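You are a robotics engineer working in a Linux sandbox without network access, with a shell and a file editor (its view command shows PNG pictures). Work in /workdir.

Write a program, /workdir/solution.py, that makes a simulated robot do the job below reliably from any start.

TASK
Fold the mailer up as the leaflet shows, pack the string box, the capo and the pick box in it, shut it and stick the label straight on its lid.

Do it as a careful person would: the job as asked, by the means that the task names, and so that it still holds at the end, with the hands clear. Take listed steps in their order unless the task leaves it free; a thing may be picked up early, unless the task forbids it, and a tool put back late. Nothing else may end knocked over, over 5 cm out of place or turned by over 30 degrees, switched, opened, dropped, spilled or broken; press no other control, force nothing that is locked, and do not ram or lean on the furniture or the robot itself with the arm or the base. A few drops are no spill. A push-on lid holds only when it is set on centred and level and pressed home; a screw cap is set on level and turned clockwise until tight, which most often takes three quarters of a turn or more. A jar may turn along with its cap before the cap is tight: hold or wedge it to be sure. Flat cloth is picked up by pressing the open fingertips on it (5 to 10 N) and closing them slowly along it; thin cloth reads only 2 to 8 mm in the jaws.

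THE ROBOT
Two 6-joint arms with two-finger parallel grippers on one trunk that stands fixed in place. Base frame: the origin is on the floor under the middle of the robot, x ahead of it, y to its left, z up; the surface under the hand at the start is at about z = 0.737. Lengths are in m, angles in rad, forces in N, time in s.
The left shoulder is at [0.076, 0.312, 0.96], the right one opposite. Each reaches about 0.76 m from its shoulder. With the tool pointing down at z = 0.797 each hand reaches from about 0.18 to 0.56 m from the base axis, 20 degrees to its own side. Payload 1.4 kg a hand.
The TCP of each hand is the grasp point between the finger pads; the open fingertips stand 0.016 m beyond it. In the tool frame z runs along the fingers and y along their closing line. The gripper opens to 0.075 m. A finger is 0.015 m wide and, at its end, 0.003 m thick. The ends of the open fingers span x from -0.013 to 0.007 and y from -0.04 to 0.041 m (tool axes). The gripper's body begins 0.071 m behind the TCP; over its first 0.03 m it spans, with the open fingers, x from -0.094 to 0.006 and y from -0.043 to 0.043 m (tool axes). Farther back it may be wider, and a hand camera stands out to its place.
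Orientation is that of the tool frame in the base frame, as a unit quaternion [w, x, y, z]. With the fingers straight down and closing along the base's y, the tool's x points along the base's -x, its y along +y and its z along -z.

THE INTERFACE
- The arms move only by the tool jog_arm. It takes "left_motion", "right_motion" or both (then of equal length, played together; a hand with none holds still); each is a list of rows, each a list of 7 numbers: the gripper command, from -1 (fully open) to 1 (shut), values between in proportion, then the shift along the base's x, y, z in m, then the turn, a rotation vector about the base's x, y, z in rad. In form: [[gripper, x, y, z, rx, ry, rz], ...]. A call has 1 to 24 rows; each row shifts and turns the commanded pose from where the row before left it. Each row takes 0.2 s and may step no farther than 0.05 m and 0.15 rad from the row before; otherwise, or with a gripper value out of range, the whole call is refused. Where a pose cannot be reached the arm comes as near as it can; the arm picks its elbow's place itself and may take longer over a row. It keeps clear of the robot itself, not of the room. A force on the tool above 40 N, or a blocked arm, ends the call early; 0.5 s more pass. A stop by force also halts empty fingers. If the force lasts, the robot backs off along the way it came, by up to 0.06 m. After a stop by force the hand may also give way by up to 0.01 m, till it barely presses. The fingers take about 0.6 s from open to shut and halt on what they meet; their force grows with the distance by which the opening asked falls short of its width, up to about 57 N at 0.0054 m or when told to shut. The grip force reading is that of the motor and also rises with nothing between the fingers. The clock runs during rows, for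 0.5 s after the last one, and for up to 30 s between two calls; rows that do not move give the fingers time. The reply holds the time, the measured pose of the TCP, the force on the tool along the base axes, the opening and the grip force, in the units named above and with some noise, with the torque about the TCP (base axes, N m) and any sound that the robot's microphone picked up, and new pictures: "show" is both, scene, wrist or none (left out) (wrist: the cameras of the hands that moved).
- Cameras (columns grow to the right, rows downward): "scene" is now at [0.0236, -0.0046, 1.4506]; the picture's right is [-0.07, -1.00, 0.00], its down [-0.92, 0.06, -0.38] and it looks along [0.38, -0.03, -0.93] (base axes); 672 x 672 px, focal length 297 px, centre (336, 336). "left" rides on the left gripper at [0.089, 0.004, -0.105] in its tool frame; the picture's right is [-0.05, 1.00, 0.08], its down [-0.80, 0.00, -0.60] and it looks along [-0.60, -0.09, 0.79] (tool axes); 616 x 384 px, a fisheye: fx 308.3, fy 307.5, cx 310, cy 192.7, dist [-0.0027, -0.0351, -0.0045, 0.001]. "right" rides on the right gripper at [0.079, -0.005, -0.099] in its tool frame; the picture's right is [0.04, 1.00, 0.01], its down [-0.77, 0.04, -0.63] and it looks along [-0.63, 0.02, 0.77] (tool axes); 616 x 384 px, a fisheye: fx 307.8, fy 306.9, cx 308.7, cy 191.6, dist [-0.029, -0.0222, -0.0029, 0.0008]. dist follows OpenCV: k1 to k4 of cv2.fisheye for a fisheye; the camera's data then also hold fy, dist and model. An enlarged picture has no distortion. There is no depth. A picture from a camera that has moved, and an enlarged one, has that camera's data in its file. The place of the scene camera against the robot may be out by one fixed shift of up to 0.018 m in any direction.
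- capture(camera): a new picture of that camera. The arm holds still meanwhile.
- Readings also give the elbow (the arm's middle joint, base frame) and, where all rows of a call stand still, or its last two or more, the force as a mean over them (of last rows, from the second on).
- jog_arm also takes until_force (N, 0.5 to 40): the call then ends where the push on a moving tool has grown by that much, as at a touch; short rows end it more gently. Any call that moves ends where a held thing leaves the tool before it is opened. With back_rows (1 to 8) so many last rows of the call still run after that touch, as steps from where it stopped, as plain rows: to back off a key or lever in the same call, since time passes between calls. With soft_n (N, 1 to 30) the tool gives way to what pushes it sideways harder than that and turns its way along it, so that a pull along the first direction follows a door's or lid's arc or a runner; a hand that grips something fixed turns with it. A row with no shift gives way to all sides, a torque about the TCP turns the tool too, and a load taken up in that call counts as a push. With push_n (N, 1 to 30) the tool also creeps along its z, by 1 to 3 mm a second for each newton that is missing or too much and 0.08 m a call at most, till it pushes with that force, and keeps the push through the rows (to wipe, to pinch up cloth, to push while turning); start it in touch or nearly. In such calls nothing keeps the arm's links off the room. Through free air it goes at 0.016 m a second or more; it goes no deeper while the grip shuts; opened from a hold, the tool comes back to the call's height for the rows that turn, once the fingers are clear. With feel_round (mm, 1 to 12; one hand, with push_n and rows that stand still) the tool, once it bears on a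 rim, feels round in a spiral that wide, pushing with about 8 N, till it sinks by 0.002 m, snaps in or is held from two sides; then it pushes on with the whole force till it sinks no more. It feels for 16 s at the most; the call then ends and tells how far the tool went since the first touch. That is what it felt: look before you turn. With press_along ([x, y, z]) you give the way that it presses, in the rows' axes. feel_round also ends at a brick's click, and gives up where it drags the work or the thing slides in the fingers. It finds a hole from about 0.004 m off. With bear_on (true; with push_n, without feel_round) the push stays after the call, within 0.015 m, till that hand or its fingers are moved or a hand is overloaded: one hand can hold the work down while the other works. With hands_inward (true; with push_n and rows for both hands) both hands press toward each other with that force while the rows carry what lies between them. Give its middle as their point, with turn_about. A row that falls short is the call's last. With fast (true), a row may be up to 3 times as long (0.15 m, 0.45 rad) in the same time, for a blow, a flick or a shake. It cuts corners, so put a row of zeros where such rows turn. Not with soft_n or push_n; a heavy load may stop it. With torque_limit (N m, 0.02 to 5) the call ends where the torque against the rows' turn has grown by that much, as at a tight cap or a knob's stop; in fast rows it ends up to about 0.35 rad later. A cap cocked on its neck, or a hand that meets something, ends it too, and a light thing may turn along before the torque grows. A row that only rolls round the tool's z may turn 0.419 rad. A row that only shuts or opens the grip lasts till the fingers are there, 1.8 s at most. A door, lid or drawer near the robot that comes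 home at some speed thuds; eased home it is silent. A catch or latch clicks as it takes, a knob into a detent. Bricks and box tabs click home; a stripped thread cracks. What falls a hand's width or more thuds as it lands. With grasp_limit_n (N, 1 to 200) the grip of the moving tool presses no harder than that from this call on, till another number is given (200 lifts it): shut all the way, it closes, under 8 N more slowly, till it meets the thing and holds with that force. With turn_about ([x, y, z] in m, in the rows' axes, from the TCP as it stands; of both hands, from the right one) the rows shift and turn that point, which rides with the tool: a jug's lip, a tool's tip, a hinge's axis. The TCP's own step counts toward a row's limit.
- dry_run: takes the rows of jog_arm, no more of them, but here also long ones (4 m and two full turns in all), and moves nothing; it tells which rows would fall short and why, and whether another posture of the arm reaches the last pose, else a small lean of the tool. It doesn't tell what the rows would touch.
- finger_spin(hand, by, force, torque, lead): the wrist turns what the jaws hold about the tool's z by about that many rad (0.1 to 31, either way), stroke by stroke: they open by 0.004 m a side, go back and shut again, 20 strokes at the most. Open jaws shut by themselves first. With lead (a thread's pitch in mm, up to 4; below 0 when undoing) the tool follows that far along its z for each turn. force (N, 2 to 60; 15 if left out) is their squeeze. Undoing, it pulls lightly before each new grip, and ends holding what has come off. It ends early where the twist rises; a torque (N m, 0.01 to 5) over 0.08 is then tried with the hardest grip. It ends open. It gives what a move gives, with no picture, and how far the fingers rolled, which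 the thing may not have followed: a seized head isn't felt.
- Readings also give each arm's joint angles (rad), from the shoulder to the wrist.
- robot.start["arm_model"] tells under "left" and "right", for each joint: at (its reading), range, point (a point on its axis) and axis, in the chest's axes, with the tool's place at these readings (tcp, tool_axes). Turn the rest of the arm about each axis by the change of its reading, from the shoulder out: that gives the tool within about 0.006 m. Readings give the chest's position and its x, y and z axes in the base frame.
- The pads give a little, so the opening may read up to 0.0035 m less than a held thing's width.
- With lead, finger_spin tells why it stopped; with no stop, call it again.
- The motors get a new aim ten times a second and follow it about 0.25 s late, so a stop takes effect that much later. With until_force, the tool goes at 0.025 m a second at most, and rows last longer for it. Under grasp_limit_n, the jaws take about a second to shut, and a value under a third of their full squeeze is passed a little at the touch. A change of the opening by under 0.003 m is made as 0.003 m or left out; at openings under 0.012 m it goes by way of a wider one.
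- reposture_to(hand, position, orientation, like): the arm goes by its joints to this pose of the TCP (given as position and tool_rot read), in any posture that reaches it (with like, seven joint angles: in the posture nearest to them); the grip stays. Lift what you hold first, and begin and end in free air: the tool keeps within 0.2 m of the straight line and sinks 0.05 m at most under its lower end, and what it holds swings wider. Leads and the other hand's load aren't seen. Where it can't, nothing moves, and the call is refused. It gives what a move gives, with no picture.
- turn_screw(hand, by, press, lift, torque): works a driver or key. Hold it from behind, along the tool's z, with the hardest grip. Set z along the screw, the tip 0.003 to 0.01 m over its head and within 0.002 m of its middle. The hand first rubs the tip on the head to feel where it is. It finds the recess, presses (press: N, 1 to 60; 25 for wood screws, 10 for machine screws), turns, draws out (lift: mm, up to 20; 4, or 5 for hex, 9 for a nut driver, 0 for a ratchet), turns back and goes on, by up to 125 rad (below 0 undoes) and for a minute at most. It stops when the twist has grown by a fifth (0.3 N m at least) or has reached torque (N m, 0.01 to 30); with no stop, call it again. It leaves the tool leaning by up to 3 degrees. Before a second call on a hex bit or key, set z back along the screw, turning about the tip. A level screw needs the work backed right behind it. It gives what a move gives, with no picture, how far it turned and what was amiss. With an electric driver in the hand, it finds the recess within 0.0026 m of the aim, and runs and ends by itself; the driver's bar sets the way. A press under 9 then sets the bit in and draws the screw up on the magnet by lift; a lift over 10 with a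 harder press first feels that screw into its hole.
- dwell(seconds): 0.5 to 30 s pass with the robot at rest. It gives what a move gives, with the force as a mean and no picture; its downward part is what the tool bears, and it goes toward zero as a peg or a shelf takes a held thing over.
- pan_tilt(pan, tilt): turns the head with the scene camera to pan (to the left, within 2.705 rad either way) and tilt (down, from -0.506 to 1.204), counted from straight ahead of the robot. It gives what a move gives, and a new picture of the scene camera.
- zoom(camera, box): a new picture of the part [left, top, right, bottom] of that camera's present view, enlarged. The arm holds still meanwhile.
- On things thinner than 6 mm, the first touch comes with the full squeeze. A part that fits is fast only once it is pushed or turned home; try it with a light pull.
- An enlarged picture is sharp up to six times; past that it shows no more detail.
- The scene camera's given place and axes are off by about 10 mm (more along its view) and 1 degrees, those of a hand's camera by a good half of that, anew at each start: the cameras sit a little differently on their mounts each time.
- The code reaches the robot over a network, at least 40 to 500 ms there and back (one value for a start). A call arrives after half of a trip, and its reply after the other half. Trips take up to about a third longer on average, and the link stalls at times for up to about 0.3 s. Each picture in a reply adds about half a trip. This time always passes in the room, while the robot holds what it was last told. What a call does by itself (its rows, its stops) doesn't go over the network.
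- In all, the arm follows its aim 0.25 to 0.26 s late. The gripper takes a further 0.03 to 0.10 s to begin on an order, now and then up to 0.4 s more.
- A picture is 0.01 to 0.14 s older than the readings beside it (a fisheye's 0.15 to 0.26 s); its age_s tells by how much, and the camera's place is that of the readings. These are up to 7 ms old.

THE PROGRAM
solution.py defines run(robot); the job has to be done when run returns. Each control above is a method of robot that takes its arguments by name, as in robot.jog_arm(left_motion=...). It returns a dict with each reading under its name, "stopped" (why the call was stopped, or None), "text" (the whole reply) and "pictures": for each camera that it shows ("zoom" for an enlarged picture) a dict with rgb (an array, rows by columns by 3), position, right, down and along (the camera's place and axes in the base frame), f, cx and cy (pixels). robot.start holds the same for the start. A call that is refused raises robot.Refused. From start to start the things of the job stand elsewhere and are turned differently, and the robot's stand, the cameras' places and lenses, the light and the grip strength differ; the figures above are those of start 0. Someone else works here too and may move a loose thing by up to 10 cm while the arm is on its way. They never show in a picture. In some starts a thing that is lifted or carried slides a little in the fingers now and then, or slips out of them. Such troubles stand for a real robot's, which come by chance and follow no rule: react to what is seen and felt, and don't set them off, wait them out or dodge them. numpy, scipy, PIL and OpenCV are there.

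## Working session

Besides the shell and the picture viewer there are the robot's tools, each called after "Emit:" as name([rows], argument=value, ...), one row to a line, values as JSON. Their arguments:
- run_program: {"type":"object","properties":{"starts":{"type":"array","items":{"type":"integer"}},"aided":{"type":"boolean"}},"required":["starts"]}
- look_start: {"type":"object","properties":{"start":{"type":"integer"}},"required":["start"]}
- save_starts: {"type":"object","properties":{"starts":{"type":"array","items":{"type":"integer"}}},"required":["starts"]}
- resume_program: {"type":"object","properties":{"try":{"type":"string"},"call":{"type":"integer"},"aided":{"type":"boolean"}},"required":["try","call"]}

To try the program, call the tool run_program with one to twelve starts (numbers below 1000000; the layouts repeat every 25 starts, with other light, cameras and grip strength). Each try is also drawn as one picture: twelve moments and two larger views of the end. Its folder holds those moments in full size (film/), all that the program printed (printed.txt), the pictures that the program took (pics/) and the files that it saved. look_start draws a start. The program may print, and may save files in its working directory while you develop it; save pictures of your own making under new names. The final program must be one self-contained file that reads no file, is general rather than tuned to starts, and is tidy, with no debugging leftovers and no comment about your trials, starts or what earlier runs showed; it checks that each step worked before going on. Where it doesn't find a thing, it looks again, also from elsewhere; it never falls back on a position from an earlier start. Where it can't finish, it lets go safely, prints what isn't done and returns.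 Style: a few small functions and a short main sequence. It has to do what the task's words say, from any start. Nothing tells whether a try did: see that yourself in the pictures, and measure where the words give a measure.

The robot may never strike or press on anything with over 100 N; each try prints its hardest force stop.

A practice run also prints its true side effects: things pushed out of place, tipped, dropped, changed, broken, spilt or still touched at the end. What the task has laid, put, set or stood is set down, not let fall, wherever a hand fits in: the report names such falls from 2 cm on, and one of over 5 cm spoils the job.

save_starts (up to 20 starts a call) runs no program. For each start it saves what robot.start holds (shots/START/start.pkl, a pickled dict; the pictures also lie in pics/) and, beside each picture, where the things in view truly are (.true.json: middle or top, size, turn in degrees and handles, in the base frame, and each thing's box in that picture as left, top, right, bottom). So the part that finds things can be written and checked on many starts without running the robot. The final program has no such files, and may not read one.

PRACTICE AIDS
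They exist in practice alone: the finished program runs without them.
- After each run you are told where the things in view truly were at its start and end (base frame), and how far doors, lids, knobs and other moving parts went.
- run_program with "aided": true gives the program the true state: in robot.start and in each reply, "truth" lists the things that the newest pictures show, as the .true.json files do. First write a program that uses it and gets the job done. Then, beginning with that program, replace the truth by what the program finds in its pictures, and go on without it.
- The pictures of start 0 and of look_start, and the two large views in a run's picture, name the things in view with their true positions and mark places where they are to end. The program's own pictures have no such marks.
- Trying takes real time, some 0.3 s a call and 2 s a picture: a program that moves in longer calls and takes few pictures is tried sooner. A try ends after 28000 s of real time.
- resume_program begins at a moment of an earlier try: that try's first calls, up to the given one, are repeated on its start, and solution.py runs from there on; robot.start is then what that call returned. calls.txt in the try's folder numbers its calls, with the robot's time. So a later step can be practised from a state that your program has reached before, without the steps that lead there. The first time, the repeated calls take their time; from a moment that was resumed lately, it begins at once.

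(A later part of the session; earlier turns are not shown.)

View /tmp/a.png

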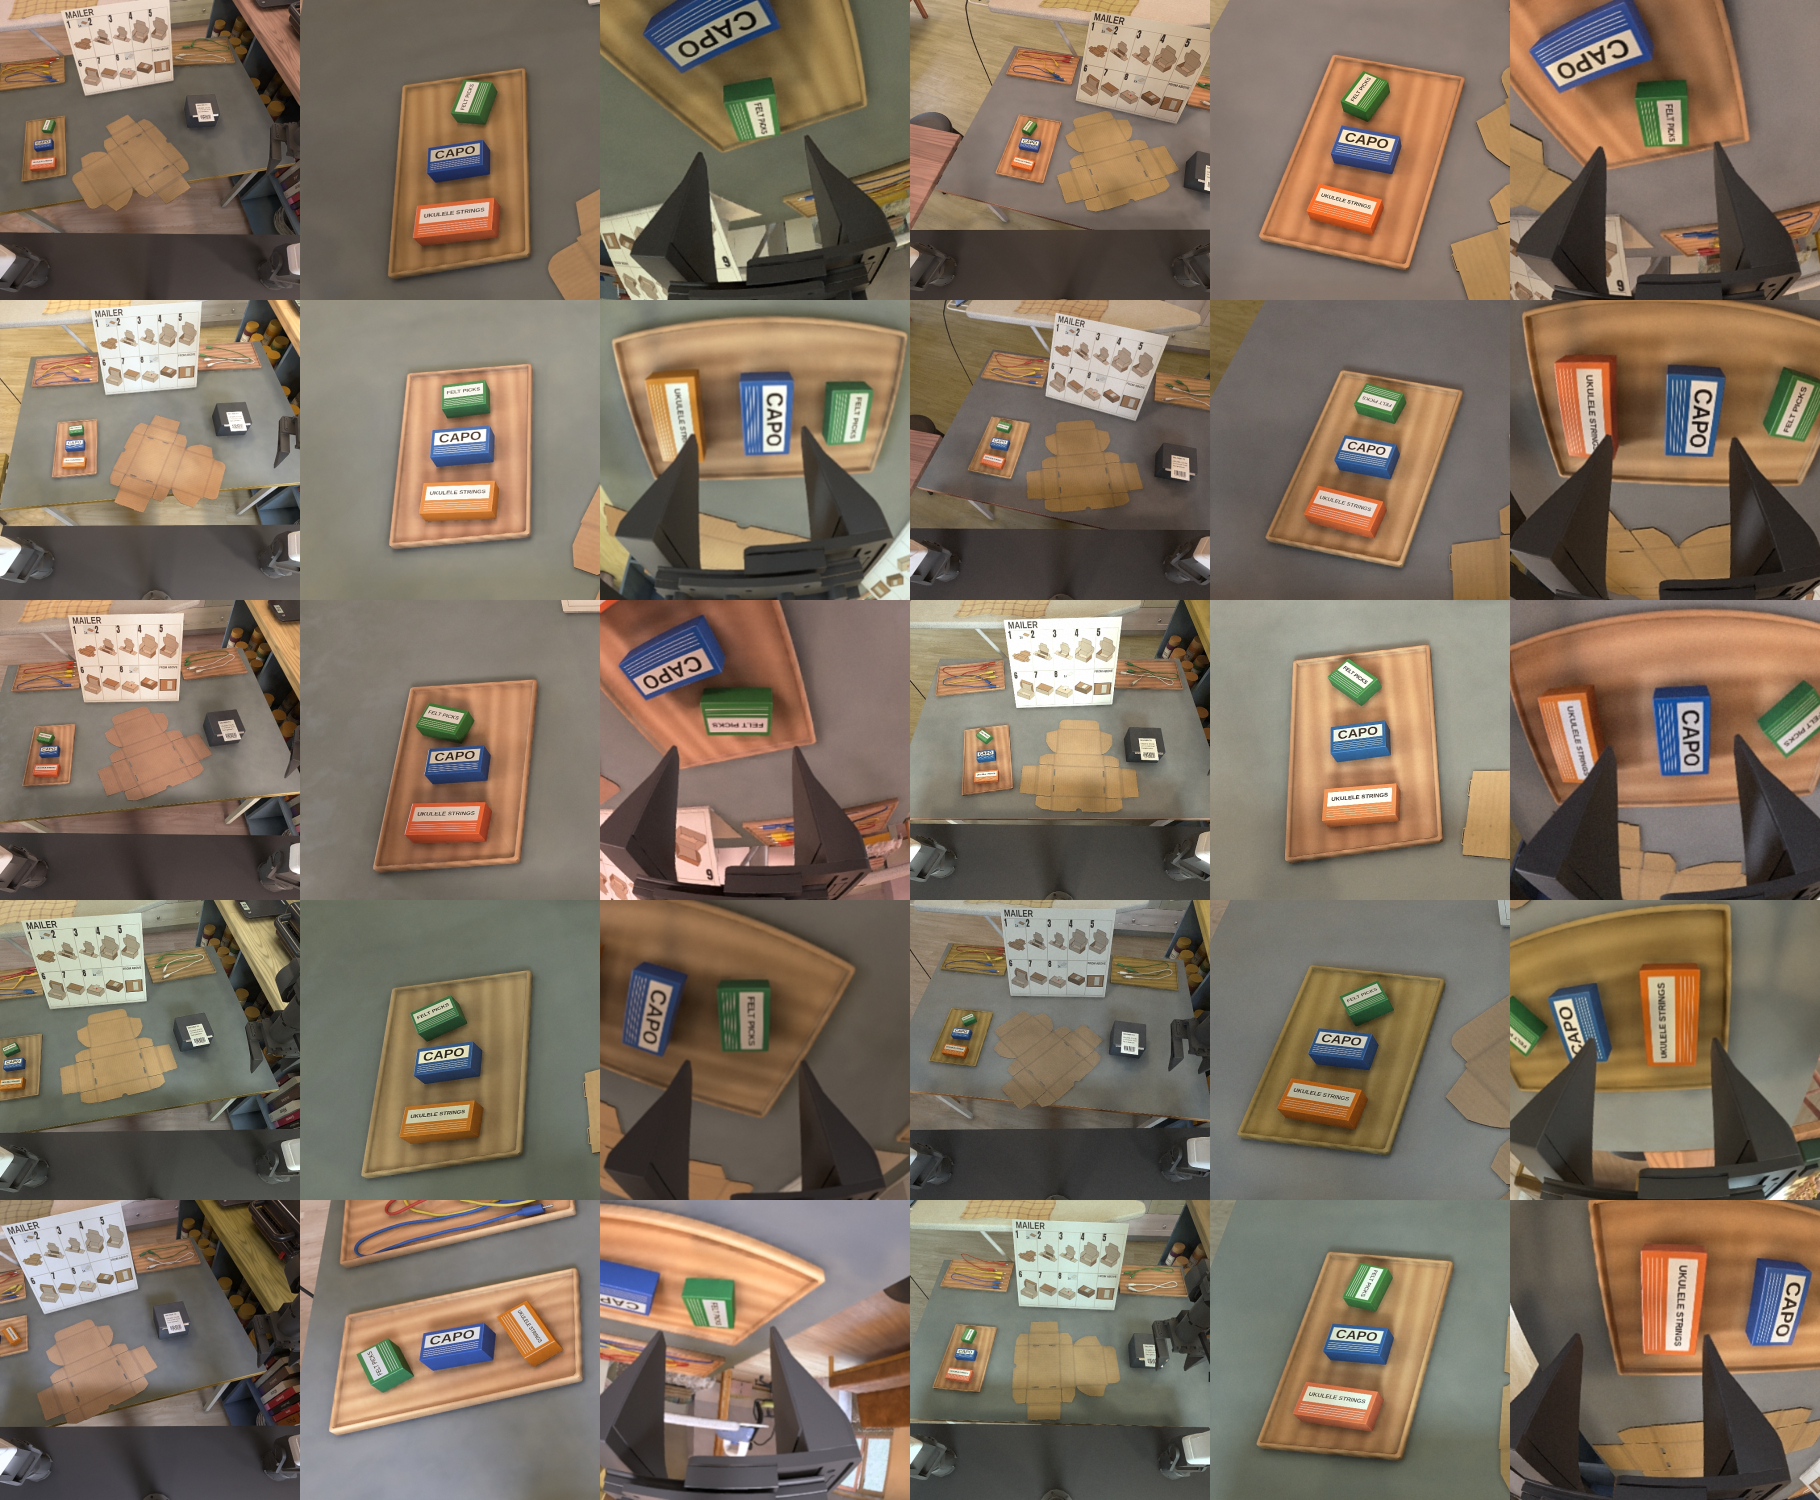

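```bash
cd /workdir && ls -la . src dev && wc -l src/* && cat src/a_geo.py src/b_model.py src/c_arm.py
```

```text
.:
total 132
drwxr-xr-x   9 agent agent  4096 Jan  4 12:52 .
drwxr-xr-x  22 root  root   4096 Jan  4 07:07 ..
drwxr-xr-x   2 agent agent  4096 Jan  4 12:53 data
drwxr-xr-x   2 agent agent  4096 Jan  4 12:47 dev
-rw-r--r--   1 agent agent  1347 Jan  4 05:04 m.py
-rwxr-xr-x   1 agent agent   616 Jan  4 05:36 mk.py
-rwxr-xr-x   1 agent agent    87 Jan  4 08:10 mo
-rw-r--r--   1 agent agent   521 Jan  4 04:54 mont.py
drwxr-xr-x   2 agent agent  4096 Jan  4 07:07 pics
drwxr-xr-x 120 agent agent  4096 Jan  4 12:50 runs
drwxr-xr-x  27 agent agent  4096 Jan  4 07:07 shots
-rw-r--r--   1 agent agent 81540 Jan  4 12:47 solution.py
drwxr-xr-x   2 agent agent  4096 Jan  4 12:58 src
drwxr-xr-x   3 agent agent  4096 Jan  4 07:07 start0

dev:
total 236
drwxr-xr-x 2 agent agent  4096 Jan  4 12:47 .
drwxr-xr-x 9 agent agent  4096 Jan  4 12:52 ..
-rw-r--r-- 1 agent agent  5257 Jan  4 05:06 base.py
-rw-r--r-- 1 agent agent  3449 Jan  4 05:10 cal1.py
-rw-r--r-- 1 agent agent  2831 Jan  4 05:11 cal2.py
-rw-r--r-- 1 agent agent  1473 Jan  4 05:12 cal3.py
-rw-r--r-- 1 agent agent  1818 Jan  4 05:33 cal4.py
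-rw-r--r-- 1 agent agent 13281 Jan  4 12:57 dbg.py
-rw-r--r-- 1 agent agent  1235 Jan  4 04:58 e1.py
-rw-r--r-- 1 agent agent  1045 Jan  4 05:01 e2.py
-rw-r--r-- 1 agent agent  1238 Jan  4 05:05 e3.py
-rw-r--r-- 1 agent agent   990 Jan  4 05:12 fr.py
-rw-r--r-- 1 agent agent   503 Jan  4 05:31 lib.py
-rw-r--r-- 1 agent agent  2453 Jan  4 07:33 mock.py
-rw-r--r-- 1 agent agent  1225 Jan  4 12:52 off.py
-rw-r--r-- 1 agent agent  2634 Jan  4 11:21 old_lid.py
-rw-r--r-- 1 agent agent  1137 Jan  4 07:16 probe.py
-rw-r--r-- 1 agent agent   895 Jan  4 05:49 reach.py
-rw-r--r-- 1 agent agent   845 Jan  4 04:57 rect.py
-rw-r--r-- 1 agent agent   758 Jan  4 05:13 tips.py
-rw-r--r-- 1 agent agent  1365 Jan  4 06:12 top.py
-rw-r--r-- 1 agent agent  3428 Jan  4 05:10 vis.py
-rw-r--r-- 1 agent agent  1428 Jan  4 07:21 x1.py
-rw-r--r-- 1 agent agent   529 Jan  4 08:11 x10.py
-rw-r--r-- 1 agent agent  1547 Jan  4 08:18 x11.py
-rw-r--r-- 1 agent agent  1028 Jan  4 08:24 x12.py
-rw-r--r-- 1 agent agent  1069 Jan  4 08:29 x13.py
-rw-r--r-- 1 agent agent   728 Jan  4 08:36 x14.py
-rw-r--r-- 1 agent agent  1270 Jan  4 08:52 x15.py
-rw-r--r-- 1 agent agent  1089 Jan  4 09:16 x16.py
-rw-r--r-- 1 agent agent  1191 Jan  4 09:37 x17.py
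-rw-r--r-- 1 agent agent   883 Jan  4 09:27 x18.py
-rw-r--r-- 1 agent agent   931 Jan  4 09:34 x19.py
-rw-r--r-- 1 agent agent  1402 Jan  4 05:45 x2.py
-rw-r--r-- 1 agent agent   352 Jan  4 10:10 x20.py
-rw-r--r-- 1 agent agent  1270 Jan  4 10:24 x21.py
-rw-r--r-- 1 agent agent   252 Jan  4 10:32 x22.py
-rw-r--r-- 1 agent agent  1101 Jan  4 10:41 x23.py
-rw-r--r-- 1 agent agent   553 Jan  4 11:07 x24.py
-rw-r--r-- 1 agent agent   632 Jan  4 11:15 x25.py
-rw-r--r-- 1 agent agent   745 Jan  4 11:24 x26.py
-rw-r--r-- 1 agent agent   181 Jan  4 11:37 x27.py
-rw-r--r-- 1 agent agent   188 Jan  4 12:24 x28.py
-rw-r--r-- 1 agent agent   535 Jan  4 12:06 x29.py
-rw-r--r-- 1 agent agent  1163 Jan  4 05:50 x3.py
-rw-r--r-- 1 agent agent   549 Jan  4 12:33 x30.py
-rw-r--r-- 1 agent agent  1161 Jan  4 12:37 x31.py
-rw-r--r-- 1 agent agent  1041 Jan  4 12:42 x32.py
-rw-r--r-- 1 agent agent  1712 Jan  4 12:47 x33.py
-rw-r--r-- 1 agent agent  1640 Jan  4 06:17 x4.py
-rw-r--r-- 1 agent agent  2021 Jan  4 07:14 x5.py
-rw-r--r-- 1 agent agent  1536 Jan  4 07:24 x6.py
-rw-r--r-- 1 agent agent  1456 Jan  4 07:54 x7.py
-rw-r--r-- 1 agent agent   804 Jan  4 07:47 x8.py
-rw-r--r-- 1 agent agent   824 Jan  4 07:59 x9.py

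src:
total 96
drwxr-xr-x 2 agent agent  4096 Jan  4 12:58 .
drwxr-xr-x 9 agent agent  4096 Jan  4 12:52 ..
-rw-r--r-- 1 agent agent  1628 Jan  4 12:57 a_geo.py
-rw-r--r-- 1 agent agent  4151 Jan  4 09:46 b_model.py
-rw-r--r-- 1 agent agent  7463 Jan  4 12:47 c_arm.py
-rw-r--r-- 1 agent agent 15741 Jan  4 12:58 d_world.py
-rw-r--r-- 1 agent agent 13261 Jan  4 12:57 e_rig.py
-rw-r--r-- 1 agent agent  6344 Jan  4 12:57 f_fold.py
-rw-r--r-- 1 agent agent  4292 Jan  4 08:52 g_walls.py
-rw-r--r-- 1 agent agent  5878 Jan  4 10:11 h_sides.py
-rw-r--r-- 1 agent agent  2023 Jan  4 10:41 i_pack.py
-rw-r--r-- 1 agent agent  3342 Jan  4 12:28 j_lid.py
-rw-r--r-- 1 agent agent  3910 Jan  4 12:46 k_find.py
   59 src/a_geo.py
   81 src/b_model.py
  141 src/c_arm.py
  284 src/d_world.py
  245 src/e_rig.py
  124 src/f_fold.py
   64 src/g_walls.py
   96 src/h_sides.py
   37 src/i_pack.py
   49 src/j_lid.py
   67 src/k_find.py
 1247 total
import re
from itertools import product
from typing import NamedTuple

import cv2
import numpy as np
from scipy.ndimage import map_coordinates
from scipy.spatial import cKDTree
from scipy.spatial.transform import Rotation

A = np.array
rad = np.radians
HANDS = LEFT, RIGHT = "left", "right"
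SIDE = {LEFT: -1, RIGHT: 1}
OTHER = {LEFT: RIGHT, RIGHT: LEFT}
UP, LEVEL = A([0.0, 0.0, 1.0]), A([1.0, 1.0, 0.0])


class Trouble(Exception):
    """A step cannot be done or did not work."""


# ---------------------------------------------------------------- geometry

def unit(v):
    v = A(v, float)
    return v / np.linalg.norm(v, axis=-1, keepdims=True)


def short(value, wanted, scale):
    """A cost for falling short of what is wanted."""
    return (np.maximum(wanted - value, 0) / scale) ** 2


def rot(v):
    """Matrix of a rotation vector, or matrices of many."""
    v = A(v, float)
    return cv2.Rodrigues(v)[0] if v.ndim == 1 else Rotation.from_rotvec(v.reshape(-1, 3)).as_matrix().reshape(*v.shape, 3)


def rotvec(R):
    return cv2.Rodrigues(R)[0].ravel()


def frame(z, x=None, y=None):
    """Tool axes with the fingers along z and x (or else y) as near as may be to the way given."""
    z = unit(z)
    x = np.cross(y, z) if x is None else A(x, float)
    x = unit(x - z * (x @ z))
    return np.stack([x, np.cross(z, x), z], 1)


DOWN = frame([0, 0, -1], x=[-1, 0, 0])


def leaning(toward, tilt, roll):
    """Tool axes for a hand whose body leans by tilt toward a level direction, its camera rolled away from the robot."""
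    return rot(np.cross(UP, unit(toward)) * rad(tilt)) @ rot(UP * rad(roll)) @ DOWN

# ---------------------------------------------------------------- the mailer's cut pattern
# Mailer frame: origin under the middle of its floor, u to the right, v toward the lid, in mm.

CARD = 2.8


def mirrored(half):
    return half + [(-u, v) for u, v in half[::-1]]


def cut_pattern():
    """For each panel: its parent, a point of the crease between them, the crease's axis, its outline."""
    panels = {
        "floor": (None, (0, 0), (1, 0), mirrored([(98.4, -61.4), (98.4, 61.4)])),
        "front": ("floor", (0, -61.4), (-1, 0),
                  mirrored([(0, -106.5), (7, -109.4), (10.5, -116.4), (95, -116.4), (95, -61.4)])),
        "back": ("floor", (0, 61.4), (1, 0), mirrored([(95, 61.4), (95, 116.5)])),
        "lid": ("back", (0, 116.5), (1, 0), mirrored([(87, 116.5), (87, 236)])),
        "tuck": ("lid", (0, 236), (1, 0), mirrored([(82.4, 236), (82.4, 262), (80, 273), (72, 281.3), (61, 284)])),
    }
    ear = [(95, 64), (149.5, 64), (152.2, 67), (152.2, 98.5), (128, 111.7), (95, 114.4)]
    wing = [(87, 118), (99, 122.5), (111.5, 133.5), (123.5, 151), (132.8, 170), (132.8, 212.8), (87, 228.6)]
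    inner = [(213, 20), (216.2, 22), (216.2, 42.5), (213, 44.5), (213, 55.6), (160, 58.5)]
    for k, s in (("R", 1), ("L", -1)):
        for name, parent, u0, outline in (
                ("fear", "front", 95, [(u, -v) for u, v in ear[::-1]]),
                ("bear", "back", 95, ear),
                ("outer", "floor", 98.4, [(98.4, -62), (153.4, -62), (153.4, 62), (98.4, 62)]),
                ("top", "outer" + k, 153.4, [(153.4, -58.7), (160, -58.5), (160, 58.5), (153.4, 58.7)]),
                ("inner", "top" + k, 160, [(u, -v) for u, v in inner[::-1]] + inner),
                ("wing", "lid", 87, wing)):
            panels[name + k] = (parent, (s * u0, 0), (0, -s), [(s * u, v) for u, v in outline][::s])
    return panels


PANELS = cut_pattern()
CREASES = list(PANELS)[1:]
SLOTS = [[(a * u, b * v) for u, v in ((89.6, 19), (89.6, 45), (94, 45), (94, 19))][::a * b]
         for a in (1, -1) for b in (1, -1)]


def flat(points):
    """Points of the pattern as they lie in the unfolded card's middle plane (m)."""
    return np.c_[A(points, float), np.full(len(points), CARD / 2)] / 1000


def fold(angles, R0=np.eye(3), t0=np.zeros(3)):
    """The rigid motion (R, t) of every panel for these crease angles."""
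    out = {"floor": (R0, t0)}
    for name, angle in zip(CREASES, angles):
        parent, (u, v), (a, b), _ = PANELS[name]
        R, t = out[parent]
        r, c = rot([a * angle, b * angle, 0]), A([u, v, CARD / 2]) / 1000
        out[name] = (R @ r, t + R @ (c - r @ c))
    return out


def edge_samples(step=4):
    """Points along the pattern's edges: panel number, place, direction, and whether it is a crease or a slit."""
    outlines = [A(p[3], np.float32) for p in PANELS.values()]
    rows = []
    for k, poly in enumerate(outlines + [A(s, np.float32) for s in SLOTS]):
        for a, b in zip(poly, np.roll(poly, -1, 0)):
            length = np.linalg.norm(b - a)
            if length < 7:
                continue
            d, n = (b - a) / length, max(1, int((length - 4) / step))
            for s in 2 + (length - 4) * (np.arange(n) + 0.5) / n:
                p, slot = a + d * s, k >= len(outlines)
                near = [not slot and any(cv2.pointPolygonTest(o, (float(p[0] + d[1] * w), float(p[1] - d[0] * w)), False) >= 0
                                         for o in outlines) for w in (0.3, 4)]
                rows.append((0 if slot else k, *p, *d, near[0], near[1] and not near[0]))
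    rows = A(rows)
    return rows[:, 0].astype(int), flat(rows[:, 1:3]), np.c_[rows[:, 3:5], 0 * rows[:, 0]], rows[:, 5] > 0, rows[:, 6] > 0


EDGE_PANEL, EDGE_POINT, EDGE_WAY, EDGE_CREASE, EDGE_SLIT = edge_samples()
PANEL_POINTS = {name: np.r_[EDGE_POINT[EDGE_PANEL == k][::2],
                            flat(panel[3] + [(u, v) for u in range(-210, 211, 10) for v in range(-110, 290, 10)
                                             if cv2.pointPolygonTest(A(panel[3], np.float32), (u, v), False) > 0])]
                for k, (name, panel) in enumerate(PANELS.items())}
# ---------------------------------------------------------------- arms and cameras

JOINTS = [0, 1, 3, 4, 5, 6]
TIP = A([-0.002, 0.0, 0.016])          # between the fingertips, from the TCP in tool axes
STIFFNESS = A([70, 70, 70, 11, 11, 11])    # of the joints, N m per rad
SAG = rad([0, 0.05, 0.08, 0.55, 0.5, 0])   # how far the joints give, per N m
# Balls that cover a hand: x, y, z from the fingertips and radius (mm). The first two are the fingertips.
FINGER_BALLS = [(x, s * y, z, r) for x, y, z, r in (
    (0, 1, -4, 4), (1, 3, -17, 5), (-13, 3, -18, 5), (-1, 6, -34, 8), (-17, 6, -34, 7), (-31, 6, -36, 7),
    (-5, 10, -57, 12), (-28, 10, -57, 12), (-51, 10, -59, 12)) for s in (1, -1)]
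HAND_BALLS = A(FINGER_BALLS + [(x, y, -94, 22) for x in (-11, -42, -73) for y in (-27, 27)] + [
    (-42, 0, -135, 34), (-42, 0, -180, 34), (91, 0, -130, 26), (40, 0, -138, 10)]) / 1000
BALL_SPREAD = np.sign(HAND_BALLS[:, 1]) * np.r_[np.full(len(FINGER_BALLS), 0.5), np.full(10, 0.22)]
RADII = np.r_[HAND_BALLS[:, 3], np.full(9, 0.038), 0.045, 0.045]


class Arm:
    """Kinematics of one arm, for one pose or many. Its poses are those of the point between the fingertips."""

    UPRIGHT = A([0, 0, 0, 0, np.pi / 2, 0])

    def __init__(self, start, hand):
        m, chest = start["arm_model"][hand], A(start["chest position"])
        self.at, self.range = A(m["at"])[JOINTS], A(m["range"])[JOINTS]
        self.points, self.axes = A(m["point"])[JOINTS] + chest, unit(A(m["axis"])[JOINTS])
        self.R = Rotation.from_matrix(A(m["tool_axes"]).T).as_matrix()
        self.p = A(m["tcp"]) + chest + self.R @ TIP
        self.p, self.R, self.points, self.axes = self.forward(self.UPRIGHT)
        self.at = self.UPRIGHT

    def forward(self, q):
        """Tip, tool axes, and a point and the axis of every joint."""
        turns = rot(self.axes * (q - self.at)[..., None])
        R, t, points, axes = np.eye(3) + 0 * turns[..., 0, :, :], np.zeros(3), [], []
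        for j, (c, a) in enumerate(zip(self.points, self.axes)):
            points.append(R @ c + t)
            axes.append(R @ a)
            R = R @ turns[..., j, :, :]
            t = points[-1] - R @ c
        return R @ self.p + t, R @ self.R, np.stack(points, -2), np.stack(axes, -2)

    def inverse(self, p, R):
        """Joint angles for a pose, whether or not the joints can turn that far."""
        base, shoulder, elbow, pitch = self.points[:4]
        centre = A([*self.points[5, :2], self.points[4, 2]])
        x, y, z = np.moveaxis(p - R @ (self.p - centre) - base, -1, 0)
        swing = np.arctan2(y, x)
        M = rot(-swing[..., None] * UP) @ R
        dip = np.arctan2(M[..., 0, 2], M[..., 2, 2]) % (2 * np.pi)
        upper, fore, wrist, foot = (complex(d[2], d[0]) for d in (elbow - shoulder, pitch - elbow, centre - pitch, shoulder - base))
        span = z + 1j * np.hypot(x, y) - foot - wrist * np.exp(1j * dip)
        bend = np.arccos(np.clip((np.abs(span) ** 2 - abs(upper) ** 2 - abs(fore) ** 2) / (2 * abs(upper * fore)), -1, 1))
        bend = np.where(bend > 0.15, bend - np.angle(fore / upper), 0)
        lift = np.angle(span / (upper + fore * np.exp(1j * bend)))
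        turns = [swing, lift, bend, dip - lift - bend, -np.arcsin(np.clip(M[..., 1, 2], -1, 1)), np.arctan2(M[..., 1, 0], M[..., 1, 1])]
        return self.UPRIGHT + np.stack(turns, -1) * np.sign(self.axes.sum(1))

    def slack(self, q):
        """How far the joints are from the ends of their ranges."""
        return np.minimum(q - self.range[:, 0], self.range[:, 1] - q).min(-1)

    def balls(self, q, gap):
        """Centres of the balls that cover the hand and the arm."""
        p, R, points, _ = self.forward(q)
        hand = HAND_BALLS[:, :3] + np.multiply.outer(gap, BALL_SPREAD)[..., None] * [0, 1, 0]
        links = [np.linspace(points[..., j, :], points[..., j + 1, :], n, axis=-2)[..., 1:, :] for j, n in ((1, 5), (2, 7))]
        return np.concatenate([p[..., None, :] + hand @ np.swapaxes(R, -1, -2), *links, points[..., 4:5, :]], -2)

    def give(self, q, force):
        """How much farther the joints must be sent for the fingertips to press with this force."""
        p, _, points, axes = self.forward(q)
        return (np.cross(axes, p[..., None, :] - points) * force[..., None, :]).sum(-1) / STIFFNESS

    def sag(self, q):
        """How far the arm's own weight bends each joint."""
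        p, R, points, axes = self.forward(q)
        centres = np.r_[(points[1:5] + points[2:6]) / 2, [p + R @ [-0.04, 0, -0.115]]]
        weights = np.outer([1.47, 0.98, 0.46, 0.4, 0.75], -9.81 * UP)
        return SAG * [axes[j] @ np.cross(centres - points[j], weights)[max(j - 1, 0):].sum(0) for j in range(6)]


def distance_apart(way, others):
    """The least distance between one arm's balls along a way and the other arm's along each of several ways."""
    use = np.r_[0, 1, 12, 13, 16:len(RADII)]
    steps = np.arange(max(len(way), others.shape[1]))
    a = way[..., use, :].astype(np.float32)[np.minimum(steps, len(way) - 1)]
    b = others[..., use, :].astype(np.float32)[:, np.minimum(steps, others.shape[1] - 1)]
    square = (b ** 2).sum(-1)[..., None] + (a ** 2).sum(-1)[..., None, :] - b @ (2 * a.swapaxes(-1, -2))
    return (np.sqrt(np.abs(square)) - np.add.outer(RADII[use], RADII[use]).astype(np.float32)).min((1, 2, 3, 4))


class Camera:
    """A picture with its lens and its place."""

    def __init__(self, picture):
        self.rgb = picture["rgb"]
        self.p = A(picture["position"], float)
        self.R = Rotation.from_matrix(A([picture[k] for k in ("right", "down", "along")]).T).as_matrix()
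        self.f = A([picture["f"], picture.get("fy", picture["f"])])
        self.centre = A([picture["cx"], picture["cy"]]) - 0.5
        self.lens = [*picture["dist"][::-1], 1] if picture.get("dist") is not None else None

    def project(self, X):
        d = (X - self.p) @ self.R
        if self.lens is None:
            return self.centre + self.f * d[..., :2] / np.maximum(d[..., 2:], 1e-3)
        r = np.linalg.norm(d[..., :2], axis=-1, keepdims=True) + 1e-12
        angle = np.minimum(np.arctan2(r, d[..., 2:]), 1.4)
        return self.centre + self.f * d[..., :2] / r * angle * np.polyval(self.lens, angle ** 2)

    def ray(self, uv):
        xy = (A(uv, float) - self.centre) / self.f
        if self.lens is None:
            return unit(np.concatenate([xy, np.ones_like(xy[..., :1])], -1)) @ self.R.T
        angle = r = np.linalg.norm(xy, axis=-1, keepdims=True) + 1e-12
        for _ in range(8):
            angle = r / np.polyval(self.lens, angle ** 2)
        return np.concatenate([xy / r * np.sin(angle), np.cos(angle)], -1) @ self.R.T

    def on_level(self, uv, z):
        """Where the rays of these pixels meet the height z."""
        d = self.ray(uv)
        return self.p + d * (z - self.p[2]) / d[..., 2:]

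    def sees(self, uv, border=4):
        inside = ((uv > border) & (uv < A(self.rgb.shape[1::-1]) - 1 - border)).all(-1)
        return inside if self.lens is None else inside & (np.linalg.norm((uv - self.centre) / self.f, axis=-1) < 0.93)


def sample(image, uv):
    return map_coordinates(image, [uv[..., 1], uv[..., 0]], order=1, mode="nearest")


def brownness(rgb):
    smooth = cv2.GaussianBlur(rgb.astype(np.float32), (0, 0), 0.7) + 8
    return np.log(smooth[..., 0] / smooth[..., 2])


def lightness(rgb):
    return np.log(cv2.GaussianBlur(rgb.astype(np.float32).mean(2), (0, 0), 0.7) + 8)
```

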